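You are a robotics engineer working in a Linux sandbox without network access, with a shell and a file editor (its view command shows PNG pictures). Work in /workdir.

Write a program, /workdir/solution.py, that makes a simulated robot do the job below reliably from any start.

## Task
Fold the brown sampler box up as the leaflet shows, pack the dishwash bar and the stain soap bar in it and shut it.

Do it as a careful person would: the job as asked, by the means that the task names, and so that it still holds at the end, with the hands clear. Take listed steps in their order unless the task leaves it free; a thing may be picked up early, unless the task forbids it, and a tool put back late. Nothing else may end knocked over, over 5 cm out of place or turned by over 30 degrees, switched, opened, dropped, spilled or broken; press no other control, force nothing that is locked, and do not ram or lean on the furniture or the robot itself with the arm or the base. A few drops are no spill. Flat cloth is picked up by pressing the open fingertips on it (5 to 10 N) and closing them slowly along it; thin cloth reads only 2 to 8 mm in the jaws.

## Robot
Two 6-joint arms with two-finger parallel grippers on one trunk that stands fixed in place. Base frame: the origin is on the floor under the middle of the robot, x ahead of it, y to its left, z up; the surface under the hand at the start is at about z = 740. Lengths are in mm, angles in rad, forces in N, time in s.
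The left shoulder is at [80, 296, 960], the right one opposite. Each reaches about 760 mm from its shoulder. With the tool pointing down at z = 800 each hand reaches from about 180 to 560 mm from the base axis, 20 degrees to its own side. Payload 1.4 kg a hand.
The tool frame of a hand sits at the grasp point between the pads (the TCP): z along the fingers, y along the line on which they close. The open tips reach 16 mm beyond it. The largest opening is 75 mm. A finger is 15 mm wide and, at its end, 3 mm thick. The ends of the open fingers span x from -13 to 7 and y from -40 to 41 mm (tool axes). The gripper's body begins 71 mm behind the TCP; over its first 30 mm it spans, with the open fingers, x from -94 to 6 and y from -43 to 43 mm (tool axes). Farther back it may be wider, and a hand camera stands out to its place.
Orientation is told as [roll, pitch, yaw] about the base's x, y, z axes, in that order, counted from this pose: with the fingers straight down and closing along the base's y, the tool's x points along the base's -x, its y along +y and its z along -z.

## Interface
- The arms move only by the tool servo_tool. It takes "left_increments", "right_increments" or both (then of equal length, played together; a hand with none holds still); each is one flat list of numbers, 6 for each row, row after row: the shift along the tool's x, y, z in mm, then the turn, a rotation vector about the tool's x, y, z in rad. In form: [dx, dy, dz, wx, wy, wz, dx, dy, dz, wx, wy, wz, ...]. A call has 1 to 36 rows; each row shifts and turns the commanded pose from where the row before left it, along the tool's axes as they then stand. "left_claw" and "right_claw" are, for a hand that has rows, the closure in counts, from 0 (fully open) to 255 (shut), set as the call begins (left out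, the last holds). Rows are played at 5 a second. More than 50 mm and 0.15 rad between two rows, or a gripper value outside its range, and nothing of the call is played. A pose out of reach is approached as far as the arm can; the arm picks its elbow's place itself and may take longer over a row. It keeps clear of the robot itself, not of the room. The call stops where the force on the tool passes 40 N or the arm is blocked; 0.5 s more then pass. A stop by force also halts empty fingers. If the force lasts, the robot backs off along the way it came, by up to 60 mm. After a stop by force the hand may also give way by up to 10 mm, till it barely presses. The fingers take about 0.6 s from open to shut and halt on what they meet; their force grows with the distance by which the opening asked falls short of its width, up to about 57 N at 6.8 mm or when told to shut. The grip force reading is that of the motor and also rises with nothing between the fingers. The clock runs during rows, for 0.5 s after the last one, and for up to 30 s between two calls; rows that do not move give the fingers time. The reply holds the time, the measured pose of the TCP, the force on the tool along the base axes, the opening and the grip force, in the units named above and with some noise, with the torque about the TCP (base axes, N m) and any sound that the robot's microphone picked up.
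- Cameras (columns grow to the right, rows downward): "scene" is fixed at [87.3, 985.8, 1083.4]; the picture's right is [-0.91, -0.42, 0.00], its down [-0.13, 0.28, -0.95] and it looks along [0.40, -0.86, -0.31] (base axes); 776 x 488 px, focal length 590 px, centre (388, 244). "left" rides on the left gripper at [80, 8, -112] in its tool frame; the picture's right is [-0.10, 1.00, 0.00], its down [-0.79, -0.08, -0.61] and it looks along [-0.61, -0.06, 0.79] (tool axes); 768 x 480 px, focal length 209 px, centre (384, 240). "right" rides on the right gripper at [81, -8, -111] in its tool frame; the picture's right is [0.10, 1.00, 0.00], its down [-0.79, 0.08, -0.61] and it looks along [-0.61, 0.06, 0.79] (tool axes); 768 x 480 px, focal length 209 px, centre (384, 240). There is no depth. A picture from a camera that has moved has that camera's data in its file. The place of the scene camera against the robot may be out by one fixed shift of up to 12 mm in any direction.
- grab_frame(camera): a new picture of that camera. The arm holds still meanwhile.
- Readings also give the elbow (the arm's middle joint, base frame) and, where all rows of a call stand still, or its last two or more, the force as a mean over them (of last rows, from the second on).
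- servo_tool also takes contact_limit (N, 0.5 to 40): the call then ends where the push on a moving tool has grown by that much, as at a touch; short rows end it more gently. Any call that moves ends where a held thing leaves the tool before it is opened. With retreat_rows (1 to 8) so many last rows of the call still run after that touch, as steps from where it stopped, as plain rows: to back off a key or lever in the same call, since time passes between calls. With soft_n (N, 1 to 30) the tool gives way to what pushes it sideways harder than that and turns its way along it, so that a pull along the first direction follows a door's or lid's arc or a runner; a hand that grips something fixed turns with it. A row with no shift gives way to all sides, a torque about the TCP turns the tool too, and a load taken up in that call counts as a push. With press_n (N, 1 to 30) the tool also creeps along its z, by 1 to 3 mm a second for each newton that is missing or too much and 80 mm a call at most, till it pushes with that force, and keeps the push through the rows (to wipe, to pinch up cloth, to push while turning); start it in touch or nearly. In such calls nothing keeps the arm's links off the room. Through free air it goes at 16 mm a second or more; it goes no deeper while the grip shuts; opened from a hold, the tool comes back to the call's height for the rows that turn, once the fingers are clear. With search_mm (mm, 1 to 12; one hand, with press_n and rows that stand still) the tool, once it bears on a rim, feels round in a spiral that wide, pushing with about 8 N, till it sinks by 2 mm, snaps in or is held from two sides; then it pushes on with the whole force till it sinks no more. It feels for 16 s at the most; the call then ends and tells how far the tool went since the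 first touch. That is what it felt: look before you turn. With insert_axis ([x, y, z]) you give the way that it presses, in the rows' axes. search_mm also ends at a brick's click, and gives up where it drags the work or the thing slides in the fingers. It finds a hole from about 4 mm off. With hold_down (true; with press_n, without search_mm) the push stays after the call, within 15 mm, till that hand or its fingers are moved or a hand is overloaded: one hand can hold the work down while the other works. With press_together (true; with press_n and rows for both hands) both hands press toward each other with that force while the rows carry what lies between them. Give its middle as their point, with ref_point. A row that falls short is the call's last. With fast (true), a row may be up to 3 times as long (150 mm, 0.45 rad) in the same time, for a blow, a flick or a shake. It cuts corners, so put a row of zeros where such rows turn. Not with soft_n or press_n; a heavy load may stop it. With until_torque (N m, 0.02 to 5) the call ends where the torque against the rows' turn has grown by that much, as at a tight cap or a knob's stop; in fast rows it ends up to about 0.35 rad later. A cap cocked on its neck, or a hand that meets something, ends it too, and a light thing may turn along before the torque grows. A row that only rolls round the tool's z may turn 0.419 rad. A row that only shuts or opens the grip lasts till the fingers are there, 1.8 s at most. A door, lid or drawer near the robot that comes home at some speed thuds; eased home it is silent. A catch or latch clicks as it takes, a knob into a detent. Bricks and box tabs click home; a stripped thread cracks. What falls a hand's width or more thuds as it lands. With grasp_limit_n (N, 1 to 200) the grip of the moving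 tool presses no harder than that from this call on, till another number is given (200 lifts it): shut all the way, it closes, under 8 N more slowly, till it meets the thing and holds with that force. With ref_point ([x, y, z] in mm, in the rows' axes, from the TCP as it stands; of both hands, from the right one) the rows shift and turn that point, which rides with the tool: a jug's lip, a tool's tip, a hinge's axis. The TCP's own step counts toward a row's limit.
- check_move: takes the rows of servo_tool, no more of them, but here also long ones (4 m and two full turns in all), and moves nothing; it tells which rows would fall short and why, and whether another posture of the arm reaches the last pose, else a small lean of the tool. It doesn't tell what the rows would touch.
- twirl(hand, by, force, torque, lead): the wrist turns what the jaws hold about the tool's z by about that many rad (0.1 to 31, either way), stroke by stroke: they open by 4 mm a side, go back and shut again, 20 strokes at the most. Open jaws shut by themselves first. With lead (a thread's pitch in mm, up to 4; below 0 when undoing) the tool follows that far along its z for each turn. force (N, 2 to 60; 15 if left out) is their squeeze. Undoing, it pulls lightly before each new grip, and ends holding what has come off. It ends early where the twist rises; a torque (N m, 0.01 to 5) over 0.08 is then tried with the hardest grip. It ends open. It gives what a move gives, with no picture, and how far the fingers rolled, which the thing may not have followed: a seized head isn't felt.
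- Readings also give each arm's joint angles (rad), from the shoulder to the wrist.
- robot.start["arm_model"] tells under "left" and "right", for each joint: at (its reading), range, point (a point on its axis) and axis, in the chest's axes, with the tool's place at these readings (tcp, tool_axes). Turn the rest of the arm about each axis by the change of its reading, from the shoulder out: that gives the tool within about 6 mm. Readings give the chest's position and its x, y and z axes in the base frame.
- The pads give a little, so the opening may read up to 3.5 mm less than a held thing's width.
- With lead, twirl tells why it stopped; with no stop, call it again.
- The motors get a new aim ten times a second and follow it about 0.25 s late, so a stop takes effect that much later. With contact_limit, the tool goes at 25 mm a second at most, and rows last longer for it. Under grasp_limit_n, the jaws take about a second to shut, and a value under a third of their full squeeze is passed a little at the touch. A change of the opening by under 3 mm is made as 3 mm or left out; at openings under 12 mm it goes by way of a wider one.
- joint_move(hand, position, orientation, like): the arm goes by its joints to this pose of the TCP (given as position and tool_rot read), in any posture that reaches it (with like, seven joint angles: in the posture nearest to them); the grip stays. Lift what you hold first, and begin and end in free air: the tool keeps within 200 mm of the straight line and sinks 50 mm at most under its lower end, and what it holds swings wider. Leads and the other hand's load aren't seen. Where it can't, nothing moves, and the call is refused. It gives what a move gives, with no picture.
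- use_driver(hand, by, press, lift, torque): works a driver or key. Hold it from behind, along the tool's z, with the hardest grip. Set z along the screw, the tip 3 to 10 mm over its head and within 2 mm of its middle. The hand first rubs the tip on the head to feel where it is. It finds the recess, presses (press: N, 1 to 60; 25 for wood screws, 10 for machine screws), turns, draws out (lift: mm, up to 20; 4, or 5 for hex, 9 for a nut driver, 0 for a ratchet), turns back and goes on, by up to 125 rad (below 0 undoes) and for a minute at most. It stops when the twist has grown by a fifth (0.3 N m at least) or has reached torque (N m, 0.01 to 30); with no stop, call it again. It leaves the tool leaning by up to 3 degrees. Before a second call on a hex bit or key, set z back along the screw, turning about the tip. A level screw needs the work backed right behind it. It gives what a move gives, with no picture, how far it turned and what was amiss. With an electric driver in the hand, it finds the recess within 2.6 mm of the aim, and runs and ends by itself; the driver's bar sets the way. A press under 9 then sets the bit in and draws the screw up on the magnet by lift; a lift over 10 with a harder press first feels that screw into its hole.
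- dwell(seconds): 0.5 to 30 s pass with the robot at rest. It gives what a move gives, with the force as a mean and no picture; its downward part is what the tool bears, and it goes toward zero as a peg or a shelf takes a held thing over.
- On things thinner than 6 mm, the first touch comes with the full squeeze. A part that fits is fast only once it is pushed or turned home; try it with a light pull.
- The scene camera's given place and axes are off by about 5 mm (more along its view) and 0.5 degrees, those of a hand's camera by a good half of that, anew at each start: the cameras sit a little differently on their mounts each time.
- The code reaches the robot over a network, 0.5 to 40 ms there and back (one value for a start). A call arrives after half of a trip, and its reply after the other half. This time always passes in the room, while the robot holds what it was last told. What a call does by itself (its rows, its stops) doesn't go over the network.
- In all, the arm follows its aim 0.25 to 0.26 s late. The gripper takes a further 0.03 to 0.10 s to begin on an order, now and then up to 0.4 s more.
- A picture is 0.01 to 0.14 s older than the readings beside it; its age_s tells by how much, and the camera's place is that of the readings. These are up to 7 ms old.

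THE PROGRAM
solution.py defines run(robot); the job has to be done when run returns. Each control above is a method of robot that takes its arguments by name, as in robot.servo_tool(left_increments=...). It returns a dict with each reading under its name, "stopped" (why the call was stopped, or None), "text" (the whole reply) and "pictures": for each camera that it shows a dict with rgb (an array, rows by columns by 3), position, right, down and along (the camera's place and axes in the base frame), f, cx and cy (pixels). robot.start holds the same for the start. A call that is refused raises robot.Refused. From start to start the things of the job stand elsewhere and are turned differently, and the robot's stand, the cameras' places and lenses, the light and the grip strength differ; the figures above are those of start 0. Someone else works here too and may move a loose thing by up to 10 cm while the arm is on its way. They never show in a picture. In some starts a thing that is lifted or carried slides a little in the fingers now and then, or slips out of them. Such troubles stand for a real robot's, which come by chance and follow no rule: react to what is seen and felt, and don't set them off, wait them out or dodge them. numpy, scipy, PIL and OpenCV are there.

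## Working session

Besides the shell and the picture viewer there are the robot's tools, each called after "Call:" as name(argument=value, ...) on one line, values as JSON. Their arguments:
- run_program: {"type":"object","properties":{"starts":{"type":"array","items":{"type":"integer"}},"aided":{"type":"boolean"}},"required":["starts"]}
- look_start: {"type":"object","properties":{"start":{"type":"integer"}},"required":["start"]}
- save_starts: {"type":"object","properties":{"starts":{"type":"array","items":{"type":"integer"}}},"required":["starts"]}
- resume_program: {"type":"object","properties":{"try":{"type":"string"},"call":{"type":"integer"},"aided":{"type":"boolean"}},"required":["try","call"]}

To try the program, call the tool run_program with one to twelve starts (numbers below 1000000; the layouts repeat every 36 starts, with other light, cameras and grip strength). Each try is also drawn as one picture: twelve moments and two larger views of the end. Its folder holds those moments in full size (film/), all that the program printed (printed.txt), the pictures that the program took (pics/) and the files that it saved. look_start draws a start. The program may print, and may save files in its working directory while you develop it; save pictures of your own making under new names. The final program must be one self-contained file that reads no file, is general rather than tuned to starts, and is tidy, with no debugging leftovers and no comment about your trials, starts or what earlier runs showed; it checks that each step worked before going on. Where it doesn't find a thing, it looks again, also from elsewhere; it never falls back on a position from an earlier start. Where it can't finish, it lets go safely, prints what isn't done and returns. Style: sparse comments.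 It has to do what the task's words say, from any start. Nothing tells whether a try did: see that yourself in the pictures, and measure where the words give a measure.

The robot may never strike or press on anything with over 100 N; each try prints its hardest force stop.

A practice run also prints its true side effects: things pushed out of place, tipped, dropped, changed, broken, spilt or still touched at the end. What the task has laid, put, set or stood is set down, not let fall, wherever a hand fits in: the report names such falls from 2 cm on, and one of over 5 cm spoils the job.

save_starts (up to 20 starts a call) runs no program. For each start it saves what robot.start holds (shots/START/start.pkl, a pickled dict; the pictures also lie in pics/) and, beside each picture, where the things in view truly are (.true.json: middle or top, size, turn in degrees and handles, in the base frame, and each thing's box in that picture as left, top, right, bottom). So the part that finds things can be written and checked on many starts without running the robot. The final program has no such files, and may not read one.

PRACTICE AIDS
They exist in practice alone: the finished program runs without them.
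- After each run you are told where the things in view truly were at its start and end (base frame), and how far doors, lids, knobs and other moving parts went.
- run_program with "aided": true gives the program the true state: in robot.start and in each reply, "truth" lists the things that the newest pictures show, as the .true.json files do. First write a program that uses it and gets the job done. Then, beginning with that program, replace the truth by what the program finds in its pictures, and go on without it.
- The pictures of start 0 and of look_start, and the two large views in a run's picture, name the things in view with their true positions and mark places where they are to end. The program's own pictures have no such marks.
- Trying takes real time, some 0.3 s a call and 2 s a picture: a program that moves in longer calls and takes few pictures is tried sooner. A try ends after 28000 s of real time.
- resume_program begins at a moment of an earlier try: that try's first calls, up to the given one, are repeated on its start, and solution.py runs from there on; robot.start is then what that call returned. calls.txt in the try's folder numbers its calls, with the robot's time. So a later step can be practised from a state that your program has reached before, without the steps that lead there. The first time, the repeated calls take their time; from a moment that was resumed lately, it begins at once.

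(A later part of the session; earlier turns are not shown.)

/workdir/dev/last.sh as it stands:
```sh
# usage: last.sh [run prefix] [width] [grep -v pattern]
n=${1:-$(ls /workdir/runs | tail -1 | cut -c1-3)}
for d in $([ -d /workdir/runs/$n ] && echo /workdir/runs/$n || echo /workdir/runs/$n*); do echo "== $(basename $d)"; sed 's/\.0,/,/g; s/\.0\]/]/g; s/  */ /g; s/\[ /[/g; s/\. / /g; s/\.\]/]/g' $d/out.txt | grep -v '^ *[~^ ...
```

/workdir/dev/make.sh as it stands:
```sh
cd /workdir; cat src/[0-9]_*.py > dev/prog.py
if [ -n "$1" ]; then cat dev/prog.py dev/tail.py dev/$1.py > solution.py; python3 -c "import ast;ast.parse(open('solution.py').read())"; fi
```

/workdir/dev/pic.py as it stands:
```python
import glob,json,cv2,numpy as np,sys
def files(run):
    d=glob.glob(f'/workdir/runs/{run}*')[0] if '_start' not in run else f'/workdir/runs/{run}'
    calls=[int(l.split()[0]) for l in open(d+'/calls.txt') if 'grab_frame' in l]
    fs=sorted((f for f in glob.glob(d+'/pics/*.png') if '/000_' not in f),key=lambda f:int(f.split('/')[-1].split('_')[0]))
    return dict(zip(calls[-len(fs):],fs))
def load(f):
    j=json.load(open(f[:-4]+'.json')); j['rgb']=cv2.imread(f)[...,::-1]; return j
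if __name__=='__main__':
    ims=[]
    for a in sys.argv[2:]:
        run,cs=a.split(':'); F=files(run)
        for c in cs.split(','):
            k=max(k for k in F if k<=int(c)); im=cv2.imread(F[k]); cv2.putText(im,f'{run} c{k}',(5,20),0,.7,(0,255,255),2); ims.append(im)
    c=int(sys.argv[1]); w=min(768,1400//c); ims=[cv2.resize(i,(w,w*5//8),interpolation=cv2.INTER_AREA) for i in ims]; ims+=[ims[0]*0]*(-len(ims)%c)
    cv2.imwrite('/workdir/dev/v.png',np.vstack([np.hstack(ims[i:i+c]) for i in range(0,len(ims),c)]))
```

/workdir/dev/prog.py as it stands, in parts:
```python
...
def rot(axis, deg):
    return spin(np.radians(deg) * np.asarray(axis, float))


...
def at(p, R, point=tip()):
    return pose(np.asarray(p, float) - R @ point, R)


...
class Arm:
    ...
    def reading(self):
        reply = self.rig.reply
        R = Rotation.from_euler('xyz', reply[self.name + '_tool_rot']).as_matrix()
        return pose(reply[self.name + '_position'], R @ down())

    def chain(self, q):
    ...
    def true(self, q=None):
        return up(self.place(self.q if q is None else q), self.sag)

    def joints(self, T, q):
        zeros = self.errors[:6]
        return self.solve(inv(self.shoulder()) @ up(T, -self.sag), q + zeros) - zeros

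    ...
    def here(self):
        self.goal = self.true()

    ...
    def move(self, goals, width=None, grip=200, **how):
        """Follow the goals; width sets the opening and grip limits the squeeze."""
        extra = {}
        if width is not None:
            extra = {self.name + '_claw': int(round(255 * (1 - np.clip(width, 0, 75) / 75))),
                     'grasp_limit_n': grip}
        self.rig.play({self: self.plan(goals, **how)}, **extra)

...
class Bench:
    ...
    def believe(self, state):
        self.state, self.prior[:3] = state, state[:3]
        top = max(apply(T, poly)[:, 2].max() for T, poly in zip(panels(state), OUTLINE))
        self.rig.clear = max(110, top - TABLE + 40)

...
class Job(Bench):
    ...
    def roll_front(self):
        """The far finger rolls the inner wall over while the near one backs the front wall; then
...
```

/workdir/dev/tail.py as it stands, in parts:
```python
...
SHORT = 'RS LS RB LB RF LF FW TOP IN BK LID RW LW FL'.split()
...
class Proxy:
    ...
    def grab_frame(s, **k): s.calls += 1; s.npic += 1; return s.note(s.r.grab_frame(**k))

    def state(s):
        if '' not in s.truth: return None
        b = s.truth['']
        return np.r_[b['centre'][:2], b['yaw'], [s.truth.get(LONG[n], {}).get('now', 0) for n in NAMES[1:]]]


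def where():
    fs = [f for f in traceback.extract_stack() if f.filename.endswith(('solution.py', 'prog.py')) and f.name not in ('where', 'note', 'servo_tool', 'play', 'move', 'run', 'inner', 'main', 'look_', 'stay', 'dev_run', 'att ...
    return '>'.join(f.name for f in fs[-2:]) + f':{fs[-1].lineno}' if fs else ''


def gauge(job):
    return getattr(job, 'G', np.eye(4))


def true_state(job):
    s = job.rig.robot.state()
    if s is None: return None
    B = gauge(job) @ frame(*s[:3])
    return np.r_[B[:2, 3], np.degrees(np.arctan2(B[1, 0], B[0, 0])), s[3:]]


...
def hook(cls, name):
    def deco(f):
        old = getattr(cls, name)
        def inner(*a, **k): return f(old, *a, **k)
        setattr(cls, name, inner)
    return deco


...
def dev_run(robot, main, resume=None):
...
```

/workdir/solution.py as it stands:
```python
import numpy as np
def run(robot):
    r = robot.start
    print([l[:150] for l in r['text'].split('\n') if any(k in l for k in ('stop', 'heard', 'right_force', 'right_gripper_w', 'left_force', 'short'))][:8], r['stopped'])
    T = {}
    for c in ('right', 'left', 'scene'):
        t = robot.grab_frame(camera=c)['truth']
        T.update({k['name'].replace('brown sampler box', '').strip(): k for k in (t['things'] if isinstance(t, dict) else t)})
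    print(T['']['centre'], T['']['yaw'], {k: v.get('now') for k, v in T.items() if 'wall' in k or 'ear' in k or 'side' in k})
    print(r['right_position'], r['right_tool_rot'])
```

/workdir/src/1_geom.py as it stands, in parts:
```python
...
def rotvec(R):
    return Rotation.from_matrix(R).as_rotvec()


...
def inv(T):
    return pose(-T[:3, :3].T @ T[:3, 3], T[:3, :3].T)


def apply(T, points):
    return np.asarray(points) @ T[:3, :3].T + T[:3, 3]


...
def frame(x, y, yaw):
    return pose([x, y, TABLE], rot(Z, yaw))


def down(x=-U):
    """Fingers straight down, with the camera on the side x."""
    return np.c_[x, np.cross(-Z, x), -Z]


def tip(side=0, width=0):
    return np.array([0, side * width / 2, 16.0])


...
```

Call:
resume_program(try="066_start225", call=418, aided=true)

```text
start 225: the program ran to its end; ended at 596 s after 3 calls; force stops 0; side effects: sampler is still touched; sampler front is still touched; sampler inner is still touched; sampler roll is still touched; sampler does not stay where it was left; picture: runs/069_start225/film.png
truly, at the start (base frame, mm): brown sampler box middle [438.0, 55.0, 741.0], turned 17.0 degrees; dishwash bar middle [372.0, -289.0, 749.0], turned 108.0 degrees; brown sampler box inside top [437.0, 57.0, 743.0], turned 17.0 degrees; stain soap bar middle [485.0, -244.0, 749.0], turned 111.0 degrees; brown sampler box lid flap middle [345.0, 358.0, 741.0], turned to 0.0 degrees (shut 90.0, open 0.0); brown sampler box lid middle [375.0, 262.0, 741.0], turned to 0.0 degrees (shut 90.0, open 0.0); brown sampler box left lid wing middle [274.0, 234.0, 741.0], turned to 0.0 degrees (shut 90.0, open 0.0); brown sampler box right lid wing middle [473.0, 296.0, 741.0], turned to 0.0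 degrees (shut 90.0, open 0.0); brown sampler box back wall middle [405.0, 161.0, 741.0], turned to -0.0 degrees (shut 90.0, open 0.0); brown sampler box left back ear middle [296.0, 124.0, 741.0], turned to 0.0 degrees (shut 90.0, open 0.0); brown sampler box right back ear middle [517.0, 192.0, 741.0], turned to 0.0 degrees (shut 90.0, open 0.0)
truly, at the end (base frame, mm): brown sampler box middle [391.0, 68.0, 745.0], turned 4.0 degrees; dishwash bar middle [372.0, -289.0, 749.0], turned 108.0 degrees; brown sampler box inside top [391.0, 70.0, 747.0], turned 4.0 degrees; stain soap bar middle [485.0, -244.0, 749.0], turned 111.0 degrees; brown sampler box left front ear middle [341.0, -14.0, 777.0], turned to 90.0 degrees (shut 90.0, open 0.0); brown sampler box left back ear middle [329.0, 142.0, 777.0], turned to 90.0 degrees (shut 90.0, open 0.0); brown sampler box front wall middle [398.0, -13.0, 774.0], turned to 90.4 degrees (shut 90.0, open 0.0); brown sampler box inner wall middle [398.0, -7.0, 777.0], turned to 116.0 degrees (shut 90.0, open 0.0); brown sampler box left side middle [305.0, 62.0, 778.0], turned to 88.7 degrees (shut 90.0, open 0.0); brown sampler box wall top middle [399.0, -9.0, 805.0], turned to 63.7 degrees (shut 90.0, open 0.0); brown sampler box back wall middle [383.0, 179.0, 745.0], turned to 0.9 degrees (shut 90.0, open 0.0); brown sampler box right back ear middle [444.0, 151.0, 772.0], turned to 89.8 degrees (shut 90.0, open 0.0); brown sampler box right side middle [479.0, 75.0, 770.0], turned to 88.4 degrees (shut 90.0, open 0.0); brown sampler box lid middle [375.0, 284.0, 747.0], turned to -0.2 degrees (shut 90.0, open 0.0); brown sampler box left lid wing middle [271.0, 280.0, 751.0], turned to 0.1 degrees (shut 90.0, open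 0.0); brown sampler box right lid wing middle [479.0, 295.0, 743.0], turned to 0.5 degrees (shut 90.0, open 0.0)
truly, parts that move: brown sampler box lid flap turns from 90 (shut) to 0 (open) degrees: 0 at the start, 0 to 0 on the way, 0 at the end; brown sampler box lid turns from 90 (shut) to 0 (open) degrees: 0 at the start, -0.2 to 0 on the way, -0.2 at the end; brown sampler box left lid wing turns from 90 (shut) to 0 (open) degrees: 0 at the start, 0 to 0.1 on the way, 0.1 at the end; brown sampler box right lid wing turns from 90 (shut) to 0 (open) degrees: 0 at the start, 0 to 0.5 on the way, 0.5 at the end; brown sampler box back wall turns from 90 (shut) to 0 (open) degrees: -0 at the start, -0 to 0.9 on the way, 0.9 at the end; brown sampler box left back ear turns from 90 (shut) to 0 (open) degrees: 0 at the start, 0 to 90 on the way, 90 at the end; brown sampler box right back ear turns from 90 (shut) to 0 (open) degrees: 0 at the start, 0 to 89.8 on the way, 89.8 at the end; brown sampler box left front ear turns from 90 (shut) to 0 (open) degrees: 89.9 at the start, 89.9 to 90 on the way, 90 at the end
['left_force: [2.8, 0.3, 20.3]', 'right_force: [-12.7, -6.0, 26.6]', 'right_gripper_width: 9.1'] None
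[391.0, 68.0, 745.0] 4.0 {'inside': None, 'left front ear': 90.0, 'left back ear': 90.0, 'front wall': 90.4, 'inner wall': 116.0, 'left side': 88.7, 'wall top': 63.7, 'back wall': 0.9, 'right back ear': 89.8, 'right side': 88.4}
[340.3, -5.9, 766.9] [-0.054, 0.269, 0.103]
```

```bash
cd /workdir && ls runs/068_start225/pics runs/069_start225/pics | tail -20; python3 - <<'E'
import cv2,glob,numpy as np
rows=[]
for r in ('068','069'):
    fs=sorted(glob.glob(f'runs/{r}_start225/pics/*.png'),key=lambda f:int(f.split('/')[-1].split('_')[0]))[-3:]
    rows.append(np.hstack([cv2.resize(cv2.imread(f),(640,400)) for f in fs[:2]]))
cv2.imwrite('dev/v.png',np.vstack(rows))
E
```

```text
runs/068_start225/pics:
459_right.json
459_right.png
460_left.json
460_left.png
461_scene.json
461_scene.png

runs/069_start225/pics:
469_right.json
469_right.png
470_left.json
470_left.png
471_scene.json
471_scene.png
```

View /workdir/dev/v.png

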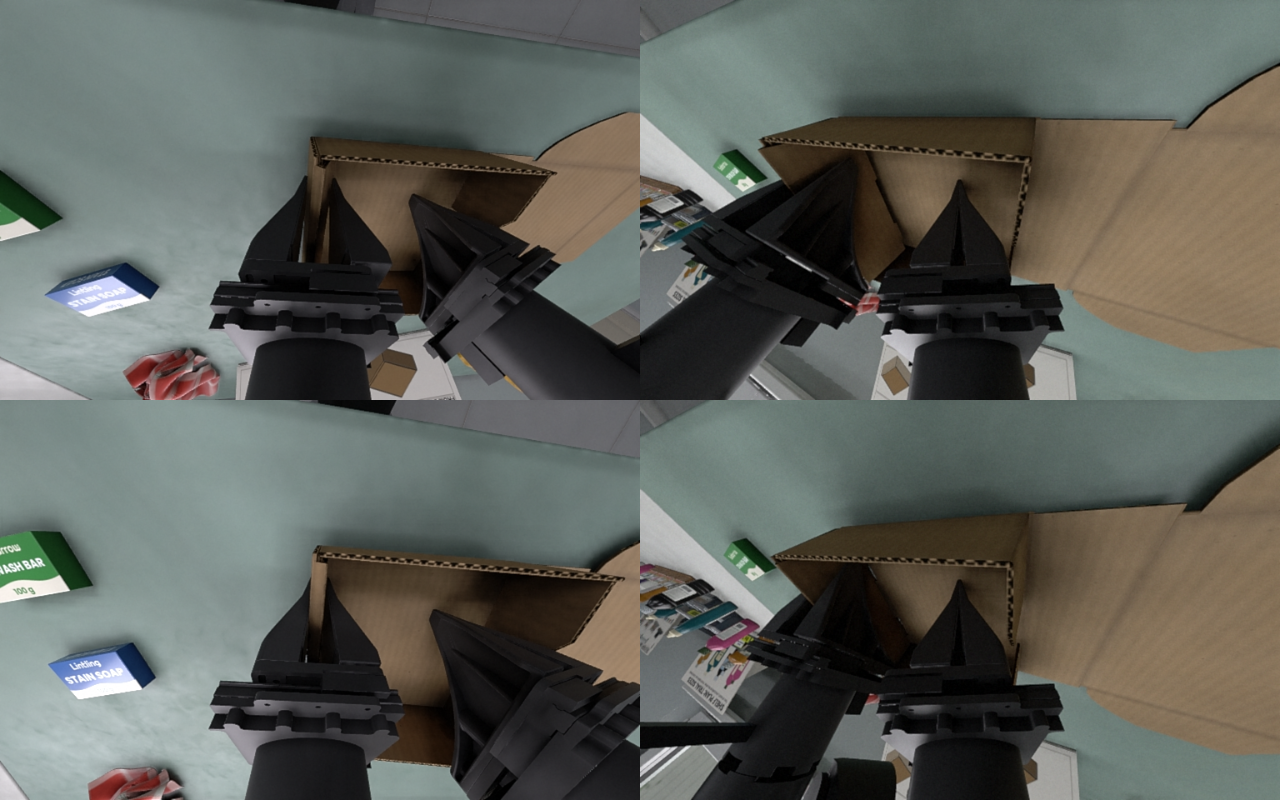

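View /workdir/runs/069_start225/film.png

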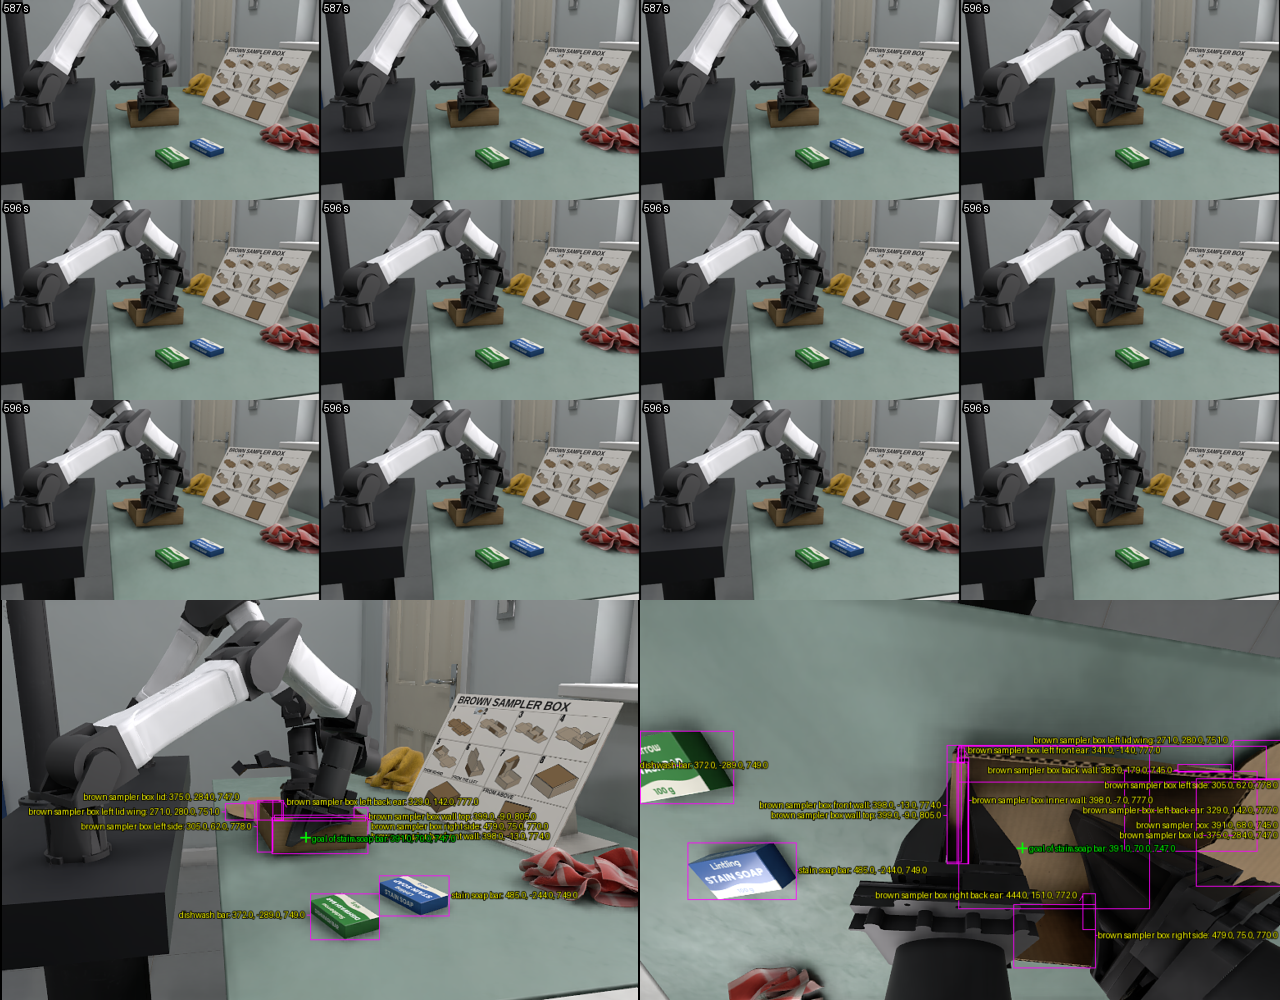

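Call:
resume_program(try="066_start225", call=443, aided=true)

```text
start 225: the program ran to its end; ended at 628 s after 3 calls; force stops 1, the hardest at 42 N; side effects: sampler is still touched; sampler front is still touched; sampler inner is still touched; picture: runs/070_start225/film.png
truly, at the start (base frame, mm): brown sampler box middle [438.0, 55.0, 741.0], turned 17.0 degrees; dishwash bar middle [372.0, -289.0, 749.0], turned 108.0 degrees; brown sampler box inside top [437.0, 57.0, 743.0], turned 17.0 degrees; stain soap bar middle [485.0, -244.0, 749.0], turned 111.0 degrees; brown sampler box lid flap middle [345.0, 358.0, 741.0], turned to 0.0 degrees (shut 90.0, open 0.0); brown sampler box lid middle [375.0, 262.0, 741.0], turned to 0.0 degrees (shut 90.0, open 0.0); brown sampler box left lid wing middle [274.0, 234.0, 741.0], turned to 0.0 degrees (shut 90.0, open 0.0); brown sampler box right lid wing middle [473.0, 296.0, 741.0], turned to 0.0 degrees (shut 90.0, open 0.0); brown sampler box back wall middle [405.0, 161.0, 741.0], turned to -0.0 degrees (shut 90.0, open 0.0); brown sampler box left back ear middle [296.0, 124.0, 741.0], turned to 0.0 degrees (shut 90.0, open 0.0); brown sampler box right back ear middle [517.0, 192.0, 741.0], turned to 0.0 degrees (shut 90.0, open 0.0)
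truly, at the end (base frame, mm): brown sampler box middle [391.0, 71.0, 741.0], turned 4.0 degrees; dishwash bar middle [372.0, -289.0, 749.0], turned 108.0 degrees; brown sampler box inside top [391.0, 73.0, 743.0], turned 4.0 degrees; stain soap bar middle [485.0, -244.0, 749.0], turned 111.0 degrees; brown sampler box left front ear middle [339.0, -11.0, 771.0], turned to 91.5 degrees (shut 90.0, open 0.0); brown sampler box left back ear middle [327.0, 144.0, 771.0], turned to 90.0 degrees (shut 90.0, open 0.0); brown sampler box inner wall middle [396.0, 14.0, 796.0], turned to 118.3 degrees (shut 90.0, open 0.0); brown sampler box wall top middle [398.0, -12.0, 803.0], turned to -5.1 degrees (shut 90.0, open 0.0); brown sampler box left side middle [304.0, 64.0, 771.0], turned to 88.2 degrees (shut 90.0, open 0.0); brown sampler box front wall middle [398.0, -11.0, 771.0], turned to 88.7 degrees (shut 90.0, open 0.0); brown sampler box back wall middle [383.0, 181.0, 742.0], turned to 0.1 degrees (shut 90.0, open 0.0); brown sampler box right back ear middle [441.0, 153.0, 769.0], turned to 89.8 degrees (shut 90.0, open 0.0); brown sampler box right front ear middle [454.0, 8.0, 770.0], turned to 111.4 degrees (shut 90.0, open 0.0); brown sampler box right side middle [476.0, 78.0, 771.0], turned to 92.0 degrees (shut 90.0, open 0.0); brown sampler box lid middle [374.0, 287.0, 742.0], turned to -0.1 degrees (shut 90.0, open 0.0); brown sampler box left lid wing middle [270.0, 282.0, 742.0], turned to 0.1 degrees (shut 90.0, open 0.0)
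truly, parts that move: brown sampler box lid flap turns from 90 (shut) to 0 (open) degrees: 0 at the start, 0 to 0 on the way, -0 at the end; brown sampler box lid turns from 90 (shut) to 0 (open) degrees: 0 at the start, -0.2 to 0 on the way, -0.1 at the end; brown sampler box left lid wing turns from 90 (shut) to 0 (open) degrees: 0 at the start, 0 to 0.1 on the way, 0.1 at the end; brown sampler box right lid wing turns from 90 (shut) to 0 (open) degrees: 0 at the start, 0 to 0.5 on the way, 0.5 at the end; brown sampler box back wall turns from 90 (shut) to 0 (open) degrees: -0 at the start, -0 to 0.9 on the way, 0.1 at the end; brown sampler box left back ear turns from 90 (shut) to 0 (open) degrees: 0 at the start, 0 to 90 on the way, 90 at the end; brown sampler box right back ear turns from 90 (shut) to 0 (open) degrees: 0 at the start, 0 to 89.8 on the way, 89.8 at the end; brown sampler box left front ear turns from 90 (shut) to 0 (open) degrees: 90 at the start, 89.4 to 94 on the way, 91.5 at the end
['left_force: [-0.4, 1.3, 3.7]', 'right_force: [6.9, 0.4, 12.4]', 'right_gripper_width: 38.9', 'stops so far: 1, the hardest at 42 N', 'stopped in row 4 (right hand): the force on the tool passed its limit at 42 N (the readings are from after the stop); the commanded pose is now the me'] stopped in row 4 (right hand): the force on the tool passed its limit at 42 N (the readings are from after the stop); the commanded pose is now the measured one
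[391.0, 71.0, 741.0] 4.0 {'left front ear': 91.5, 'left back ear': 90.0, 'inner wall': 118.3, 'wall top': -5.1, 'left side': 88.2, 'front wall': 88.7, 'back wall': 0.1, 'right back ear': 89.8, 'right side': 92.0, 'inside': None, 'right front ear': 111.4}
[338.6, 9.5, 803.5] [0.18, 0.08, 0.164]
```

```bash
cd /workdir && python3 - <<'E'
import cv2,glob,numpy as np
rows=[]
for r in ('070',):
    fs=sorted(glob.glob(f'runs/{r}_start225/pics/*.png'),key=lambda f:int(f.split('/')[-1].split('_')[0]))[-3:]
    rows.append(np.hstack([cv2.resize(cv2.imread(f),(640,400)) for f in fs[:2]]))
cv2.imwrite('dev/v.png',np.vstack(rows))
E
grep -h "roll_front" runs/058_start37/out.txt runs/058_start44/out.txt | grep -v slip | cut -c1-150 | head -30; diff <(sed -n '/def roll_front/,/def seat_top/p' runs/058_start37/solution.py) <(sed -n '/def roll_front/,/def seat_top/p' src/5_fold.py)
```

```text
  F r [-12.  -2.  27.] fold_front>roll_front:1396
   heard: click, click fold_front>roll_front:1396
  STOP 368 row 2 (left hand): F at 40 N (the readings fold_front>roll_front:1397
FAILED an arm was held up fold_front:1349>roll_front:1397>stay:345
  STOP 428 row 13 (right hand): F at 49 N (the readin fold_front>roll_front:1382
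FAILED an arm was held up fold_front:1349>roll_front:1382>travel:363
  STOP 480 row 14 (right hand): F at 52 N (the readin fold_front>roll_front:1382
FAILED an arm was held up fold_front:1349>roll_front:1382>travel:363
  STOP 500 row 14 (right hand): F at 51 N (the readin fold_front>roll_front:1382
  F r [-11.  -1.  28.] fold_front>roll_front:1396
   heard: click, click fold_front>roll_front:1396
  F r [-14.  -2.  27.] fold_front>roll_front:1396
  F r [-12.  -2.  27.] fold_front>roll_front:1396
  STOP 1094 row 2 (right hand): F at 46 N (the reading fold_front>roll_front:1396
FAILED an arm was held up fold_lid:1421>fold_front:1349>roll_front:1396
  F r [ 10. -14.  32.] fold_front>roll_front:1383
  F r [  5. -15.  30.] fold_front>roll_front:1384
  F r [  5. -13.  30.] fold_front>roll_front:1388
  F r [ 3. -9. 30.] fold_front>roll_front:1388
  F r [ 3. -6. 33.] fold_front>roll_front:1388
  STOP 1121 row 4 (right hand): F at 44 N (the reading fold_front>roll_front:1389
FAILED an arm was held up fold_lid:1409>fold_front:1349>roll_front:1389
  STOP 1153 row 2 (right hand): F at 61 N (the reading fold_front>roll_front:1396
15a16
>         self.expect({**LOCKED, **{ear_name(su, -1): (90, 3) for su in (-1, 1)}})
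32,55d32
<         if self.rig.clicks > clicks:
<             self.expect({'front wall': (90, 5), 'wall top': (82, 5), 'inner wall': (97, 5)})
<         else:
<             self.expect({'front wall': (75, 15), 'wall top': (55, 15), 'inner wall': (85, 15)})
<         self.expect({ear_name(su, -1): (90, 3) for su in (-1, 1)})
< 
<     # ---- leaflet steps 6 and 7
< 
<     def fold_lid(self):
<         """The right hand holds the box by its front wall while the left one works on the lid."""
<         self.fold_front()
<         self.right.travel(self.B @ WALL_GRIP, 36)
<         self.right.stay(width=0, grip=20, hold=4)
<         self.check_hold(self.right, 13)
<         if max(self.angle(flap.name) for flap in WINGS.values()) < 10:
<             self.raise_back()
<         self.fold_wing(WINGS[1], (345, 40, 4))
<         self.fold_wing(WINGS[-1], (415, 35, -12))
<         self.fold_lid_flap()
<         self.raise_back()
<         self.right.rise(80, 36)
<         self.expect({'front wall': (88, 18)})
<         self.fold_front()
<         self.seat_top()
```

View /workdir/dev/v.png

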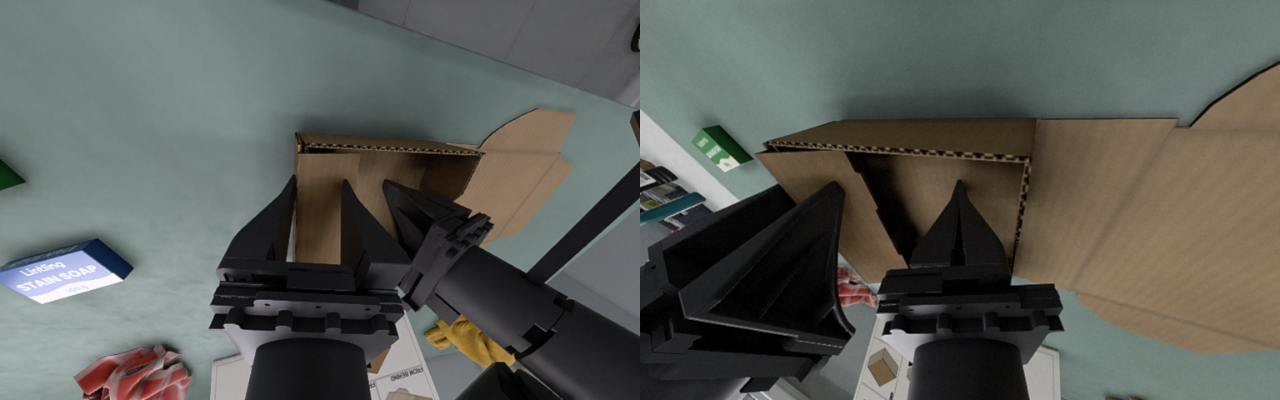

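```bash
cd /workdir && python3 - <<'E'
import pickle,glob,numpy as np
np.set_printoptions(precision=0,suppress=True,linewidth=200)
for d in sorted(glob.glob('runs/06[1-57]*'))[::3]:
    try: L=pickle.load(open(d+'/log.pkl','rb'))
    except Exception as e: continue
    r=[l for l in L if l.get('where','').split(':')[0].endswith('fold_front') and l['truth'] is not None and 20<l['truth'][9]<60]
    if r: print(d[5:], r[0]['truth'][3:12], r[0]['state'][3:12])
E
python3 dev/pic.py 2 066_start225:398,424,428,430
```

```text
061_start36 [88. 85. 89. 90. 90. 90. 35.  1. 34.] [88. 84. 92. 88. 88. 87. 34.  0. 35.]
061_start40 [87. 88. 90. 90. 91. 90. 36.  1. 32.] [87. 88. 93. 89. 90. 89. 36. -0. 32.]
061_start44 [88. 88. 90. 90. 90. 90. 36.  1. 32.] [88. 87. 88. 91. 89. 88. 36. -0. 33.]
063_start38 [87. 88. 90. 90. 90. 90. 36.  1. 33.] [87. 87. 88. 90. 89. 89. 36.  0. 34.]
063_start54 [87. 88. 90. 90. 90. 90. 37.  1. 32.] [86. 88. 93. 88. 89. 89. 38. -1. 33.]
063_start57 [88. 88. 89. 90. 90. 90. 34.  1. 31.] [88. 87. 94. 86. 89. 88. 34.  3. 29.]
064_start60 [87. 87. 90. 90. 90. 90. 36.  1. 32.] [87. 87. 88. 92. 89. 89. 36. -0. 33.]
064_start63 [88. 87. 90. 90. 90. 90. 35. -0. 45.] [88. 87. 88. 89. 89. 89. 35. -0. 43.]
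064_start67 [87. 88. 90. 90. 90. 90. 34.  1. 33.] [88. 87. 88. 90. 89. 89. 34. -0. 34.]
065_start104 [88. 88. 90. 90. 90. 90. 35.  1. 32.] [88. 86. 86. 89. 88. 86. 35. -0. 34.]
065_start77 [87. 87. 90. 90. 88. 92. 37.  1. 32.] [87. 87. 92. 89. 88. 91. 37. -1. 33.]
065_start94 [87. 86. 90. 90. 90. 90. 33.  1. 34.] [87. 87. 89. 91. 88. 90. 34. -1. 35.]
```

View /workdir/dev/v.png

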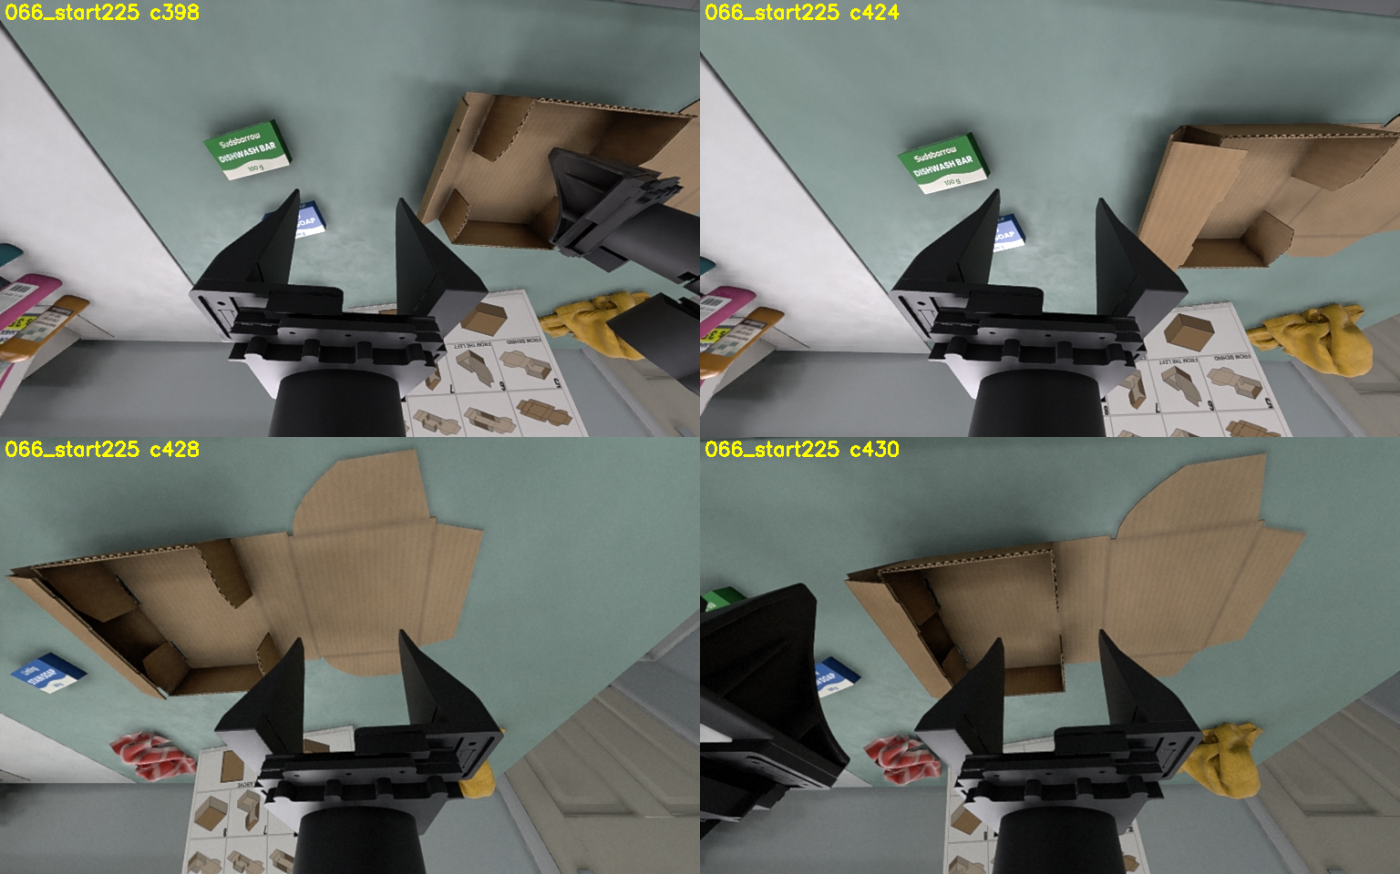

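```bash
cd /workdir && sed -n '/^PANELS/,/^def panels/p' src/1_geom.py | head -70; cat > dev/m1.py <<'E'
def probe(job, tag=''):
    p = job.rig.robot; r = job.rig.reply
    for c in ('right',): p.grab_frame(camera=c)
    T = p.truth; s = p.state(); arm = job.right
    P = inv(gauge(job) @ frame(*s[:3])) @ arm.true()
    e = np.degrees(rotvec(P[:3, :3] @ down().T))
    print('  P', p.calls, where().split('>')[-1], np.round(s[:3]), 'dz', T['left side']['centre'][2] - 771, *[f'{n}{s[3 + SHORT.index(n)]:.0f}' for n in 'RF LF FW TOP IN'.split()],
          'tip', np.round(apply(P, tip())), 'rot', np.round(e), 'F', np.round(r['right_force']), 'M', r['right_torque'], 'w', r['right_gripper_width'], 'g', r['right_grip_force'], 'Fl', np.round(r['left_force'][2]))

JOB = []
@hook(Rig, 'play')
def _(old, rig, *a, **k):
    try:
        old(rig, *a, **k)
    finally:
        if JOB and 'roll_front' in where().split('>')[-1]: probe(JOB[0])

def main(job):
    JOB.append(job)
    job.roll_front()

def run(robot): dev_run(robot, main, '067_start225/mark_c426')
E
sh dev/make.sh m1
```

```text
PANELS = {
    'floor': (None, (0, 0), V, symmetric([(86.5, -81.5), (86.5, 81.5)])),
    'right side': ('floor', (86.5, 0), U, SIDE),
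    'left side': ('floor', (-86.5, 0), -U, mirrored(SIDE)),
    'right back ear': ('right side', (0, 78.2), V, EAR),
    'left back ear': ('left side', (0, 78.2), V, mirrored(EAR)),
    'right front ear': ('right side', (0, -78.2), -V, flipped(EAR)),
    'left front ear': ('left side', (0, -78.2), -V, flipped(mirrored(EAR))),
    'front wall': ('floor', (0, -81.5), -V, symmetric([(88, -139.7), (88, -81.5)])),
    'wall top': ('front wall', (0, -139.7), -V, symmetric([(85, -146.4), (85, -139.7)])),
    'inner wall': ('wall top', (0, -146.4), -V, symmetric([(81.6, -203.3), (84.5, -146.4)])),
    'back wall': ('floor', (0, 81.5), V, symmetric([(88, 81.5), (88, 139.5)])),
    'lid': ('back wall', (0, 139.5), V, symmetric([(82, 139.5), (82, 292.6)])),
    'right wing': ('lid', (82, 0), U, WING),
    'left wing': ('lid', (-82, 0), -U, mirrored(WING)),
    'lid flap': ('lid', (0, 292.6), V, symmetric([(78.5, 292.6), (66.3, 343.2)])),
}
NAMES = list(PANELS)
PARENT = [NAMES.index(p[0] or 'floor') for p in PANELS.values()]
PIVOT = np.array([(*p[1], 0) for p in PANELS.values()], float)
AXIS = np.array([np.cross(p[2], Z) for p in PANELS.values()])
OUTLINE = [np.array([(u, v, 0) for u, v in p[3]], float) for p in PANELS.values()]


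def describe_panels():
    """Half-planes that bound each panel, points along its edges, and which hinges carry it."""
    bounds = np.zeros((len(NAMES), 8, 3))
    carries = np.eye(len(NAMES))
    edges = []
    for k, poly in enumerate(OUTLINE):
        carries[k] = np.maximum(carries[k], carries[PARENT[k]])
        for i, (a, b) in enumerate(zip(poly, np.roll(poly, -1, 0))):
            normal = np.cross(unit(b - a), Z)
            bounds[k, i] = normal[0], normal[1], normal @ a
            n = int(np.linalg.norm(b - a) / 7)
            edges += [np.r_[k, a + (b - a) * (j + .5) / n, normal] for j in range(n)]
    edges = np.array(edges)
    panel, point, normal = edges[:, 0].astype(int), edges[:, 1:4], edges[:, 4:]
    cut = np.ones(len(edges), bool)
    for k in range(1, len(NAMES)):
        on_hinge = np.linalg.norm(np.cross(point - PIVOT[k], AXIS[k]), axis=1) < .1
        cut &= ~(on_hinge & ((panel == k) | (panel == PARENT[k])))
    point[(point[:, 1] < -203) & (abs(abs(point[:, 0]) - 47) < 17), 1] -= 3
    return bounds, carries, panel, point, normal, cut


BOUNDS, CARRIES, EDGE_PANEL, EDGE_POINT, EDGE_NORMAL, EDGE_CUT = describe_panels()


def panels(state):
```

Call:
resume_program(try="067_start225", call=426, aided=true)

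```text
start 225: the program ran to its end; ended at 634 s after 40 calls; force stops 0; side effects: sampler is still touched; picture: runs/071_start225/film.png
truly, at the start (base frame, mm): brown sampler box middle [438.0, 55.0, 741.0], turned 17.0 degrees; dishwash bar middle [372.0, -289.0, 749.0], turned 108.0 degrees; brown sampler box inside top [437.0, 57.0, 743.0], turned 17.0 degrees; stain soap bar middle [485.0, -244.0, 749.0], turned 111.0 degrees; brown sampler box lid flap middle [345.0, 358.0, 741.0], turned to 0.0 degrees (shut 90.0, open 0.0); brown sampler box lid middle [375.0, 262.0, 741.0], turned to 0.0 degrees (shut 90.0, open 0.0); brown sampler box left lid wing middle [274.0, 234.0, 741.0], turned to 0.0 degrees (shut 90.0, open 0.0); brown sampler box right lid wing middle [473.0, 296.0, 741.0], turned to 0.0 degrees (shut 90.0, open 0.0); brown sampler box back wall middle [405.0, 161.0, 741.0], turned to -0.0 degrees (shut 90.0, open 0.0); brown sampler box left back ear middle [296.0, 124.0, 741.0], turned to 0.0 degrees (shut 90.0, open 0.0); brown sampler box right back ear middle [517.0, 192.0, 741.0], turned to 0.0 degrees (shut 90.0, open 0.0)
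truly, at the end (base frame, mm): brown sampler box middle [384.0, 69.0, 741.0], turned 2.0 degrees; dishwash bar middle [372.0, -289.0, 749.0], turned 108.0 degrees; brown sampler box inside top [384.0, 70.0, 743.0], turned 2.0 degrees; stain soap bar middle [485.0, -244.0, 749.0], turned 111.0 degrees; brown sampler box left back ear middle [324.0, 145.0, 771.0], turned to 90.3 degrees (shut 90.0, open 0.0); brown sampler box wall top middle [386.0, -10.0, 800.0], turned to 80.4 degrees (shut 90.0, open 0.0); brown sampler box left front ear middle [329.0, -11.0, 771.0], turned to 89.6 degrees (shut 90.0, open 0.0); brown sampler box left side middle [297.0, 66.0, 771.0], turned to 88.9 degrees (shut 90.0, open 0.0); brown sampler box inner wall middle [386.0, -6.0, 772.0], turned to 98.8 degrees (shut 90.0, open 0.0); brown sampler box front wall middle [386.0, -13.0, 771.0], turned to 89.6 degrees (shut 90.0, open 0.0); brown sampler box back wall middle [381.0, 179.0, 742.0], turned to 0.1 degrees (shut 90.0, open 0.0); brown sampler box right back ear middle [439.0, 148.0, 771.0], turned to 89.8 degrees (shut 90.0, open 0.0); brown sampler box right side middle [471.0, 71.0, 771.0], turned to 88.9 degrees (shut 90.0, open 0.0); brown sampler box right front ear middle [444.0, -8.0, 771.0], turned to 89.6 degrees (shut 90.0, open 0.0); brown sampler box lid middle [378.0, 285.0, 742.0], turned to -0.1 degrees (shut 90.0, open 0.0); brown sampler box left lid wing middle [274.0, 285.0, 742.0], turned to 0.1 degrees (shut 90.0, open 0.0)
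truly, parts that move: brown sampler box lid flap turns from 90 (shut) to 0 (open) degrees: 0 at the start, 0 to 0 on the way, 0 at the end; brown sampler box lid turns from 90 (shut) to 0 (open) degrees: 0 at the start, -0.1 to 0.2 on the way, -0.1 at the end; brown sampler box left lid wing turns from 90 (shut) to 0 (open) degrees: 0 at the start, 0 to 0.2 on the way, 0.1 at the end; brown sampler box right lid wing turns from 90 (shut) to 0 (open) degrees: 0 at the start, 0 to 0.8 on the way, 0.6 at the end; brown sampler box back wall turns from 90 (shut) to 0 (open) degrees: -0 at the start, -0.8 to 2.1 on the way, 0.1 at the end; brown sampler box left back ear turns from 90 (shut) to 0 (open) degrees: 0 at the start, -27.1 to 172.1 on the way, 90.3 at the end; brown sampler box right back ear turns from 90 (shut) to 0 (open) degrees: 0 at the start, -26.4 to 172.1 on the way, 89.8 at the end; brown sampler box left front ear turns from 90 (shut) to 0 (open) degrees: -0 at the start, -26.8 to 172.1 on the way, 89.6 at the end
```

```bash
cd /workdir && sh dev/last.sh "" 220
```

```text
== 071_start225
 P 428 probe:1893 [379 70 -1] dz 0.0 RF90 LF90 FW36 TOP1 IN32 tip [-57 -189 50] rot [41 1 -1] F [0 -0 3] M [-0.04, 0.1, -0.06] w 54.0 g 0.0 Fl 12.0
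 P 430 probe:1893 [379 70 -1] dz 0.0 RF90 LF90 FW36 TOP1 IN32 tip [-52 -186 48] rot [42 -1 -0] F [-4 -0 3] M [-0.1, 0.1, -0.06] w 54.0 g 0.1 Fl 12.0
 P 432 probe:1893 [379 70 -1] dz 0.0 RF90 LF90 FW88 TOP5 IN41 tip [-58 -79 75] rot [42 1 1] F [-5 -4 2] M [-0.01, 0.02, 0.07] w 53.8 g 0.0 Fl 12.0
 P 434 probe:1893 [379 70 -1] dz 0.0 RF90 LF90 FW90 TOP13 IN70 tip [-58 -64 53] rot [43 1 0] F [-1 -3 6] M [0.01, -0.03, 0.04] w 54.0 g 0.2 Fl 12.0
 P 436 probe:1893 [379 70 -1] dz 0.0 RF90 LF90 FW90 TOP13 IN73 tip [-58 -64 50] rot [42 1 -0] F [-2 -4 8] M [0.05, 0.05, 0.13] w 54.0 g 1.2 Fl 13.0
 P 438 probe:1893 [379 70 -1] dz 0.0 RF90 LF90 FW90 TOP12 IN100 tip [-57 -64 40] rot [34 1 -1] F [-5 -8 7] M [0.07, 0, 0.02] w 44.4 g 1.1 Fl 12.0
 slip roll_front:1411
 P 441 probe:1893 [379 70 -1] dz 0.0 RF90 LF90 FW90 TOP9 IN128 tip [-57 -68 32] rot [24 0 -0] F [-5 -7 7] M [-0.01, 0.02, 0.08] w 31.7 g 1.4 Fl 15.0
 P 442 probe:1893 [379 70 -1] dz 0.0 RF90 LF90 FW90 TOP9 IN128 tip [-57 -68 32] rot [24 0 -0] F [-5 -7 7] M [-0.01, 0.02, 0.08] w 31.7 g 1.4 Fl 15.0
 slip roll_front:1411
 P 445 probe:1893 [379 70 -1] dz 0.0 RF90 LF90 FW90 TOP27 IN129 tip [-55 -72 28] rot [14 -0 -0] F [-6 -5 6] M [-0.01, -0.11, 0.04] w 21.8 g 2.2 Fl 15.0
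 P 446 probe:1893 [379 70 -1] dz 0.0 RF90 LF90 FW90 TOP27 IN129 tip [-55 -72 28] rot [14 -0 -0] F [-6 -5 6] M [-0.01, -0.11, 0.04] w 21.8 g 2.2 Fl 15.0
 slip roll_front:1412
 P 449 probe:1893 [379 70 -1] dz 0.0 RF90 LF90 FW90 TOP36 IN128 tip [-59 -72 19] rot [4 7 0] F [-0 -6 11] M [0.04, -0.03, 0.01] w 19.7 g 5.4 Fl 15.0
 P 450 probe:1893 [379 70 -1] dz 0.0 RF90 LF90 FW90 TOP36 IN128 tip [-59 -72 19] rot [4 7 0] F [-0 -6 11] M [0.04, -0.03, 0.01] w 19.7 g 5.4 Fl 15.0
 P 452 probe:1893 [379 70 -1] dz 0.0 RF90 LF90 FW90 TOP39 IN127 tip [-61 -72 15] rot [3 8 0] F [0 -4 11] M [0.02, 0.04, 0.08] w 19.7 g 5.0 Fl 15.0
 P 454 probe:1893 [379 70 -1] dz 0.0 RF90 LF90 FW90 TOP57 IN122 tip [-61 -78 14] rot [0 8 -0] F [-4 -5 0] M [-0.37, 0.47, 0.06] w 8.2 g 57.6 Fl 15.0
 P 456 probe:1893 [379 70 -1] dz 0.0 RF90 LF90 FW90 TOP59 IN120 tip [-60 -79 13] rot [-1 12 -1] F [-6 -5 7] M [0.03, -0.24, -0.08] w 9.1 g 10.4 Fl 15.0
 P 458 probe:1893 [379 70 -1] dz 0.0 RF90 LF90 FW90 TOP60 IN120 tip [-61 -80 11] rot [-1 15 -0] F [-4 -5 10] M [-0.06, -0.14, -0.07] w 9.1 g 10.4 Fl 14.0
 P 460 probe:1893 [381 69 0] dz 0.0 RF90 LF90 FW90 TOP63 IN117 tip [-59 -80 11] rot [-2 16 -1] F [-13 -5 16] M [0.49, -3.11, -0.3] w 9.1 g 11.0 Fl 13.0
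 heard: click, click roll_front:1419
 P 462 probe:1893 [384 68 1] dz 0.0 RF90 LF90 FW90 TOP80 IN101 tip [-60 -82 12] rot [-3 18 -1] F [-7 1 19] M [0.18, -3.66, 0.06] w 9.6 g 7.0 Fl 11.0
 P 464 probe:1893 [384 68 2] dz 0.0 RF90 LF90 FW90 TOP80 IN99 tip [-63 -78 15] rot [-1 19 -3] F [-6 -3 20] M [0.15, -2.22, -0.07] w 13.4 g 0.0 Fl 11.0
MARK end c466 t634 pics19 real31 cpu1 mem93
```

```bash
cd /workdir && cat > dev/probe.py <<'E'
def probe(job, tag=''):
    p = job.rig.robot; r = job.rig.reply
    for c in ('right',): p.grab_frame(camera=c)
    T = p.truth; s = p.state(); arm = job.right
    P = inv(gauge(job) @ frame(*s[:3])) @ arm.true()
    e = np.degrees(rotvec(P[:3, :3] @ down().T))
    print('  P', p.calls, tag, np.round(s[:3]), 'dz', T['left side']['centre'][2] - 771, *[f'{n}{s[3 + SHORT.index(n)]:.0f}' for n in 'RF LF FW TOP IN'.split()],
          'tip', np.round(apply(P, tip())), 'rot', np.round(e), 'F', np.round(r['right_force']), 'My', r['right_torque'][1], 'w', r['right_gripper_width'], 'g', r['right_grip_force'], 'Fl', np.round(r['left_force'][2]))

def adopt(job):
    p = job.rig.robot; job.rig.reply = p.start
    for c in ('left', 'right'): p.grab_frame(camera=c)
    job.believe(true_state(job))
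    for arm in (job.left, job.right):
        arm.here(); arm.command = arm.reading(); arm.off = np.zeros(6)
E
cat dev/probe.py - > dev/m1.py <<'E'
def main(job):
    adopt(job)
    arm, B, u = job.right, job.B, -52
    def astride(v, z, pitch, tilt=0):
        return B @ at([u, v, z], rot(U, tilt) @ rot(V, pitch) @ down(), tip() - 8 * U)
    arm.goal = astride(-78.5, 12, 8); arm.command = arm.chain(arm.joints(arm.goal, arm.q))[0]
    probe(job)
    arm.move(astride(-78.5, 12, 13), 0, grip=8, push=-5 * Z, n=3); probe(job)
    for pitch in (16, 19, 22, 25):
        arm.move(astride(-78.5, 12, pitch), push=-10 * Z, n=2); probe(job, pitch)
    if job.rig.clicks < 2:
        arm.move(astride(-78.5, 12, 13), 0, grip=4, push=-5 * Z, n=3); probe(job, 'back')
        for pitch in (16, 19, 22, 25):
            arm.move(astride(-78.5, 12, pitch), push=-10 * Z, n=2); probe(job, pitch)

def run(robot): dev_run(robot, main, '067_start225/mark_c426')
E
sh dev/make.sh m1
```

```text
(no output)
```

Call:
resume_program(try="066_start225", call=413, aided=true)

```text
start 225: the program ran to its end; ended at 601 s after 23 calls; force stops 0; side effects: sampler is still touched; sampler front is still touched; sampler inner is still touched; sampler roll is still touched; sampler does not stay where it was left; picture: runs/072_start225/film.png
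truly, at the start (base frame, mm): brown sampler box middle [438.0, 55.0, 741.0], turned 17.0 degrees; dishwash bar middle [372.0, -289.0, 749.0], turned 108.0 degrees; brown sampler box inside top [437.0, 57.0, 743.0], turned 17.0 degrees; stain soap bar middle [485.0, -244.0, 749.0], turned 111.0 degrees; brown sampler box lid flap middle [345.0, 358.0, 741.0], turned to 0.0 degrees (shut 90.0, open 0.0); brown sampler box lid middle [375.0, 262.0, 741.0], turned to 0.0 degrees (shut 90.0, open 0.0); brown sampler box left lid wing middle [274.0, 234.0, 741.0], turned to 0.0 degrees (shut 90.0, open 0.0); brown sampler box right lid wing middle [473.0, 296.0, 741.0], turned to 0.0 degrees (shut 90.0, open 0.0); brown sampler box back wall middle [405.0, 161.0, 741.0], turned to -0.0 degrees (shut 90.0, open 0.0); brown sampler box left back ear middle [296.0, 124.0, 741.0], turned to 0.0 degrees (shut 90.0, open 0.0); brown sampler box right back ear middle [517.0, 192.0, 741.0], turned to 0.0 degrees (shut 90.0, open 0.0)
truly, at the end (base frame, mm): brown sampler box middle [392.0, 66.0, 745.0], turned 3.0 degrees; dishwash bar middle [372.0, -289.0, 749.0], turned 108.0 degrees; brown sampler box inside top [392.0, 67.0, 747.0], turned 3.0 degrees; stain soap bar middle [485.0, -244.0, 749.0], turned 111.0 degrees; brown sampler box left front ear middle [340.0, -16.0, 777.0], turned to 90.0 degrees (shut 90.0, open 0.0); brown sampler box left back ear middle [331.0, 140.0, 777.0], turned to 90.0 degrees (shut 90.0, open 0.0); brown sampler box front wall middle [398.0, -16.0, 774.0], turned to 90.4 degrees (shut 90.0, open 0.0); brown sampler box inner wall middle [398.0, -9.0, 777.0], turned to 113.1 degrees (shut 90.0, open 0.0); brown sampler box left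 side middle [306.0, 60.0, 778.0], turned to 88.8 degrees (shut 90.0, open 0.0); brown sampler box wall top middle [399.0, -12.0, 804.0], turned to 66.8 degrees (shut 90.0, open 0.0); brown sampler box back wall middle [386.0, 176.0, 745.0], turned to 0.9 degrees (shut 90.0, open 0.0); brown sampler box right back ear middle [446.0, 147.0, 772.0], turned to 89.8 degrees (shut 90.0, open 0.0); brown sampler box right side middle [480.0, 71.0, 770.0], turned to 88.5 degrees (shut 90.0, open 0.0); brown sampler box lid middle [379.0, 281.0, 747.0], turned to -0.2 degrees (shut 90.0, open 0.0); brown sampler box left lid wing middle [275.0, 279.0, 751.0], turned to 0.1 degrees (shut 90.0, open 0.0); brown sampler box right lid wing middle [483.0, 291.0, 743.0], turned to 0.5 degrees (shut 90.0, open 0.0)
truly, parts that move: brown sampler box lid flap turns from 90 (shut) to 0 (open) degrees: 0 at the start, 0 to 0 on the way, 0 at the end; brown sampler box lid turns from 90 (shut) to 0 (open) degrees: 0 at the start, -0.2 to 0 on the way, -0.2 at the end; brown sampler box left lid wing turns from 90 (shut) to 0 (open) degrees: 0 at the start, 0 to 0.1 on the way, 0.1 at the end; brown sampler box right lid wing turns from 90 (shut) to 0 (open) degrees: 0 at the start, 0 to 0.5 on the way, 0.5 at the end; brown sampler box back wall turns from 90 (shut) to 0 (open) degrees: -0 at the start, -0 to 0.9 on the way, 0.9 at the end; brown sampler box left back ear turns from 90 (shut) to 0 (open) degrees: 0 at the start, 0 to 90 on the way, 90 at the end; brown sampler box right back ear turns from 90 (shut) to 0 (open) degrees: 0 at the start, 0 to 89.8 on the way, 89.8 at the end; brown sampler box left front ear turns from 90 (shut) to 0 (open) degrees: 89.9 at the start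, 89.8 to 90 on the way, 90 at the end
```

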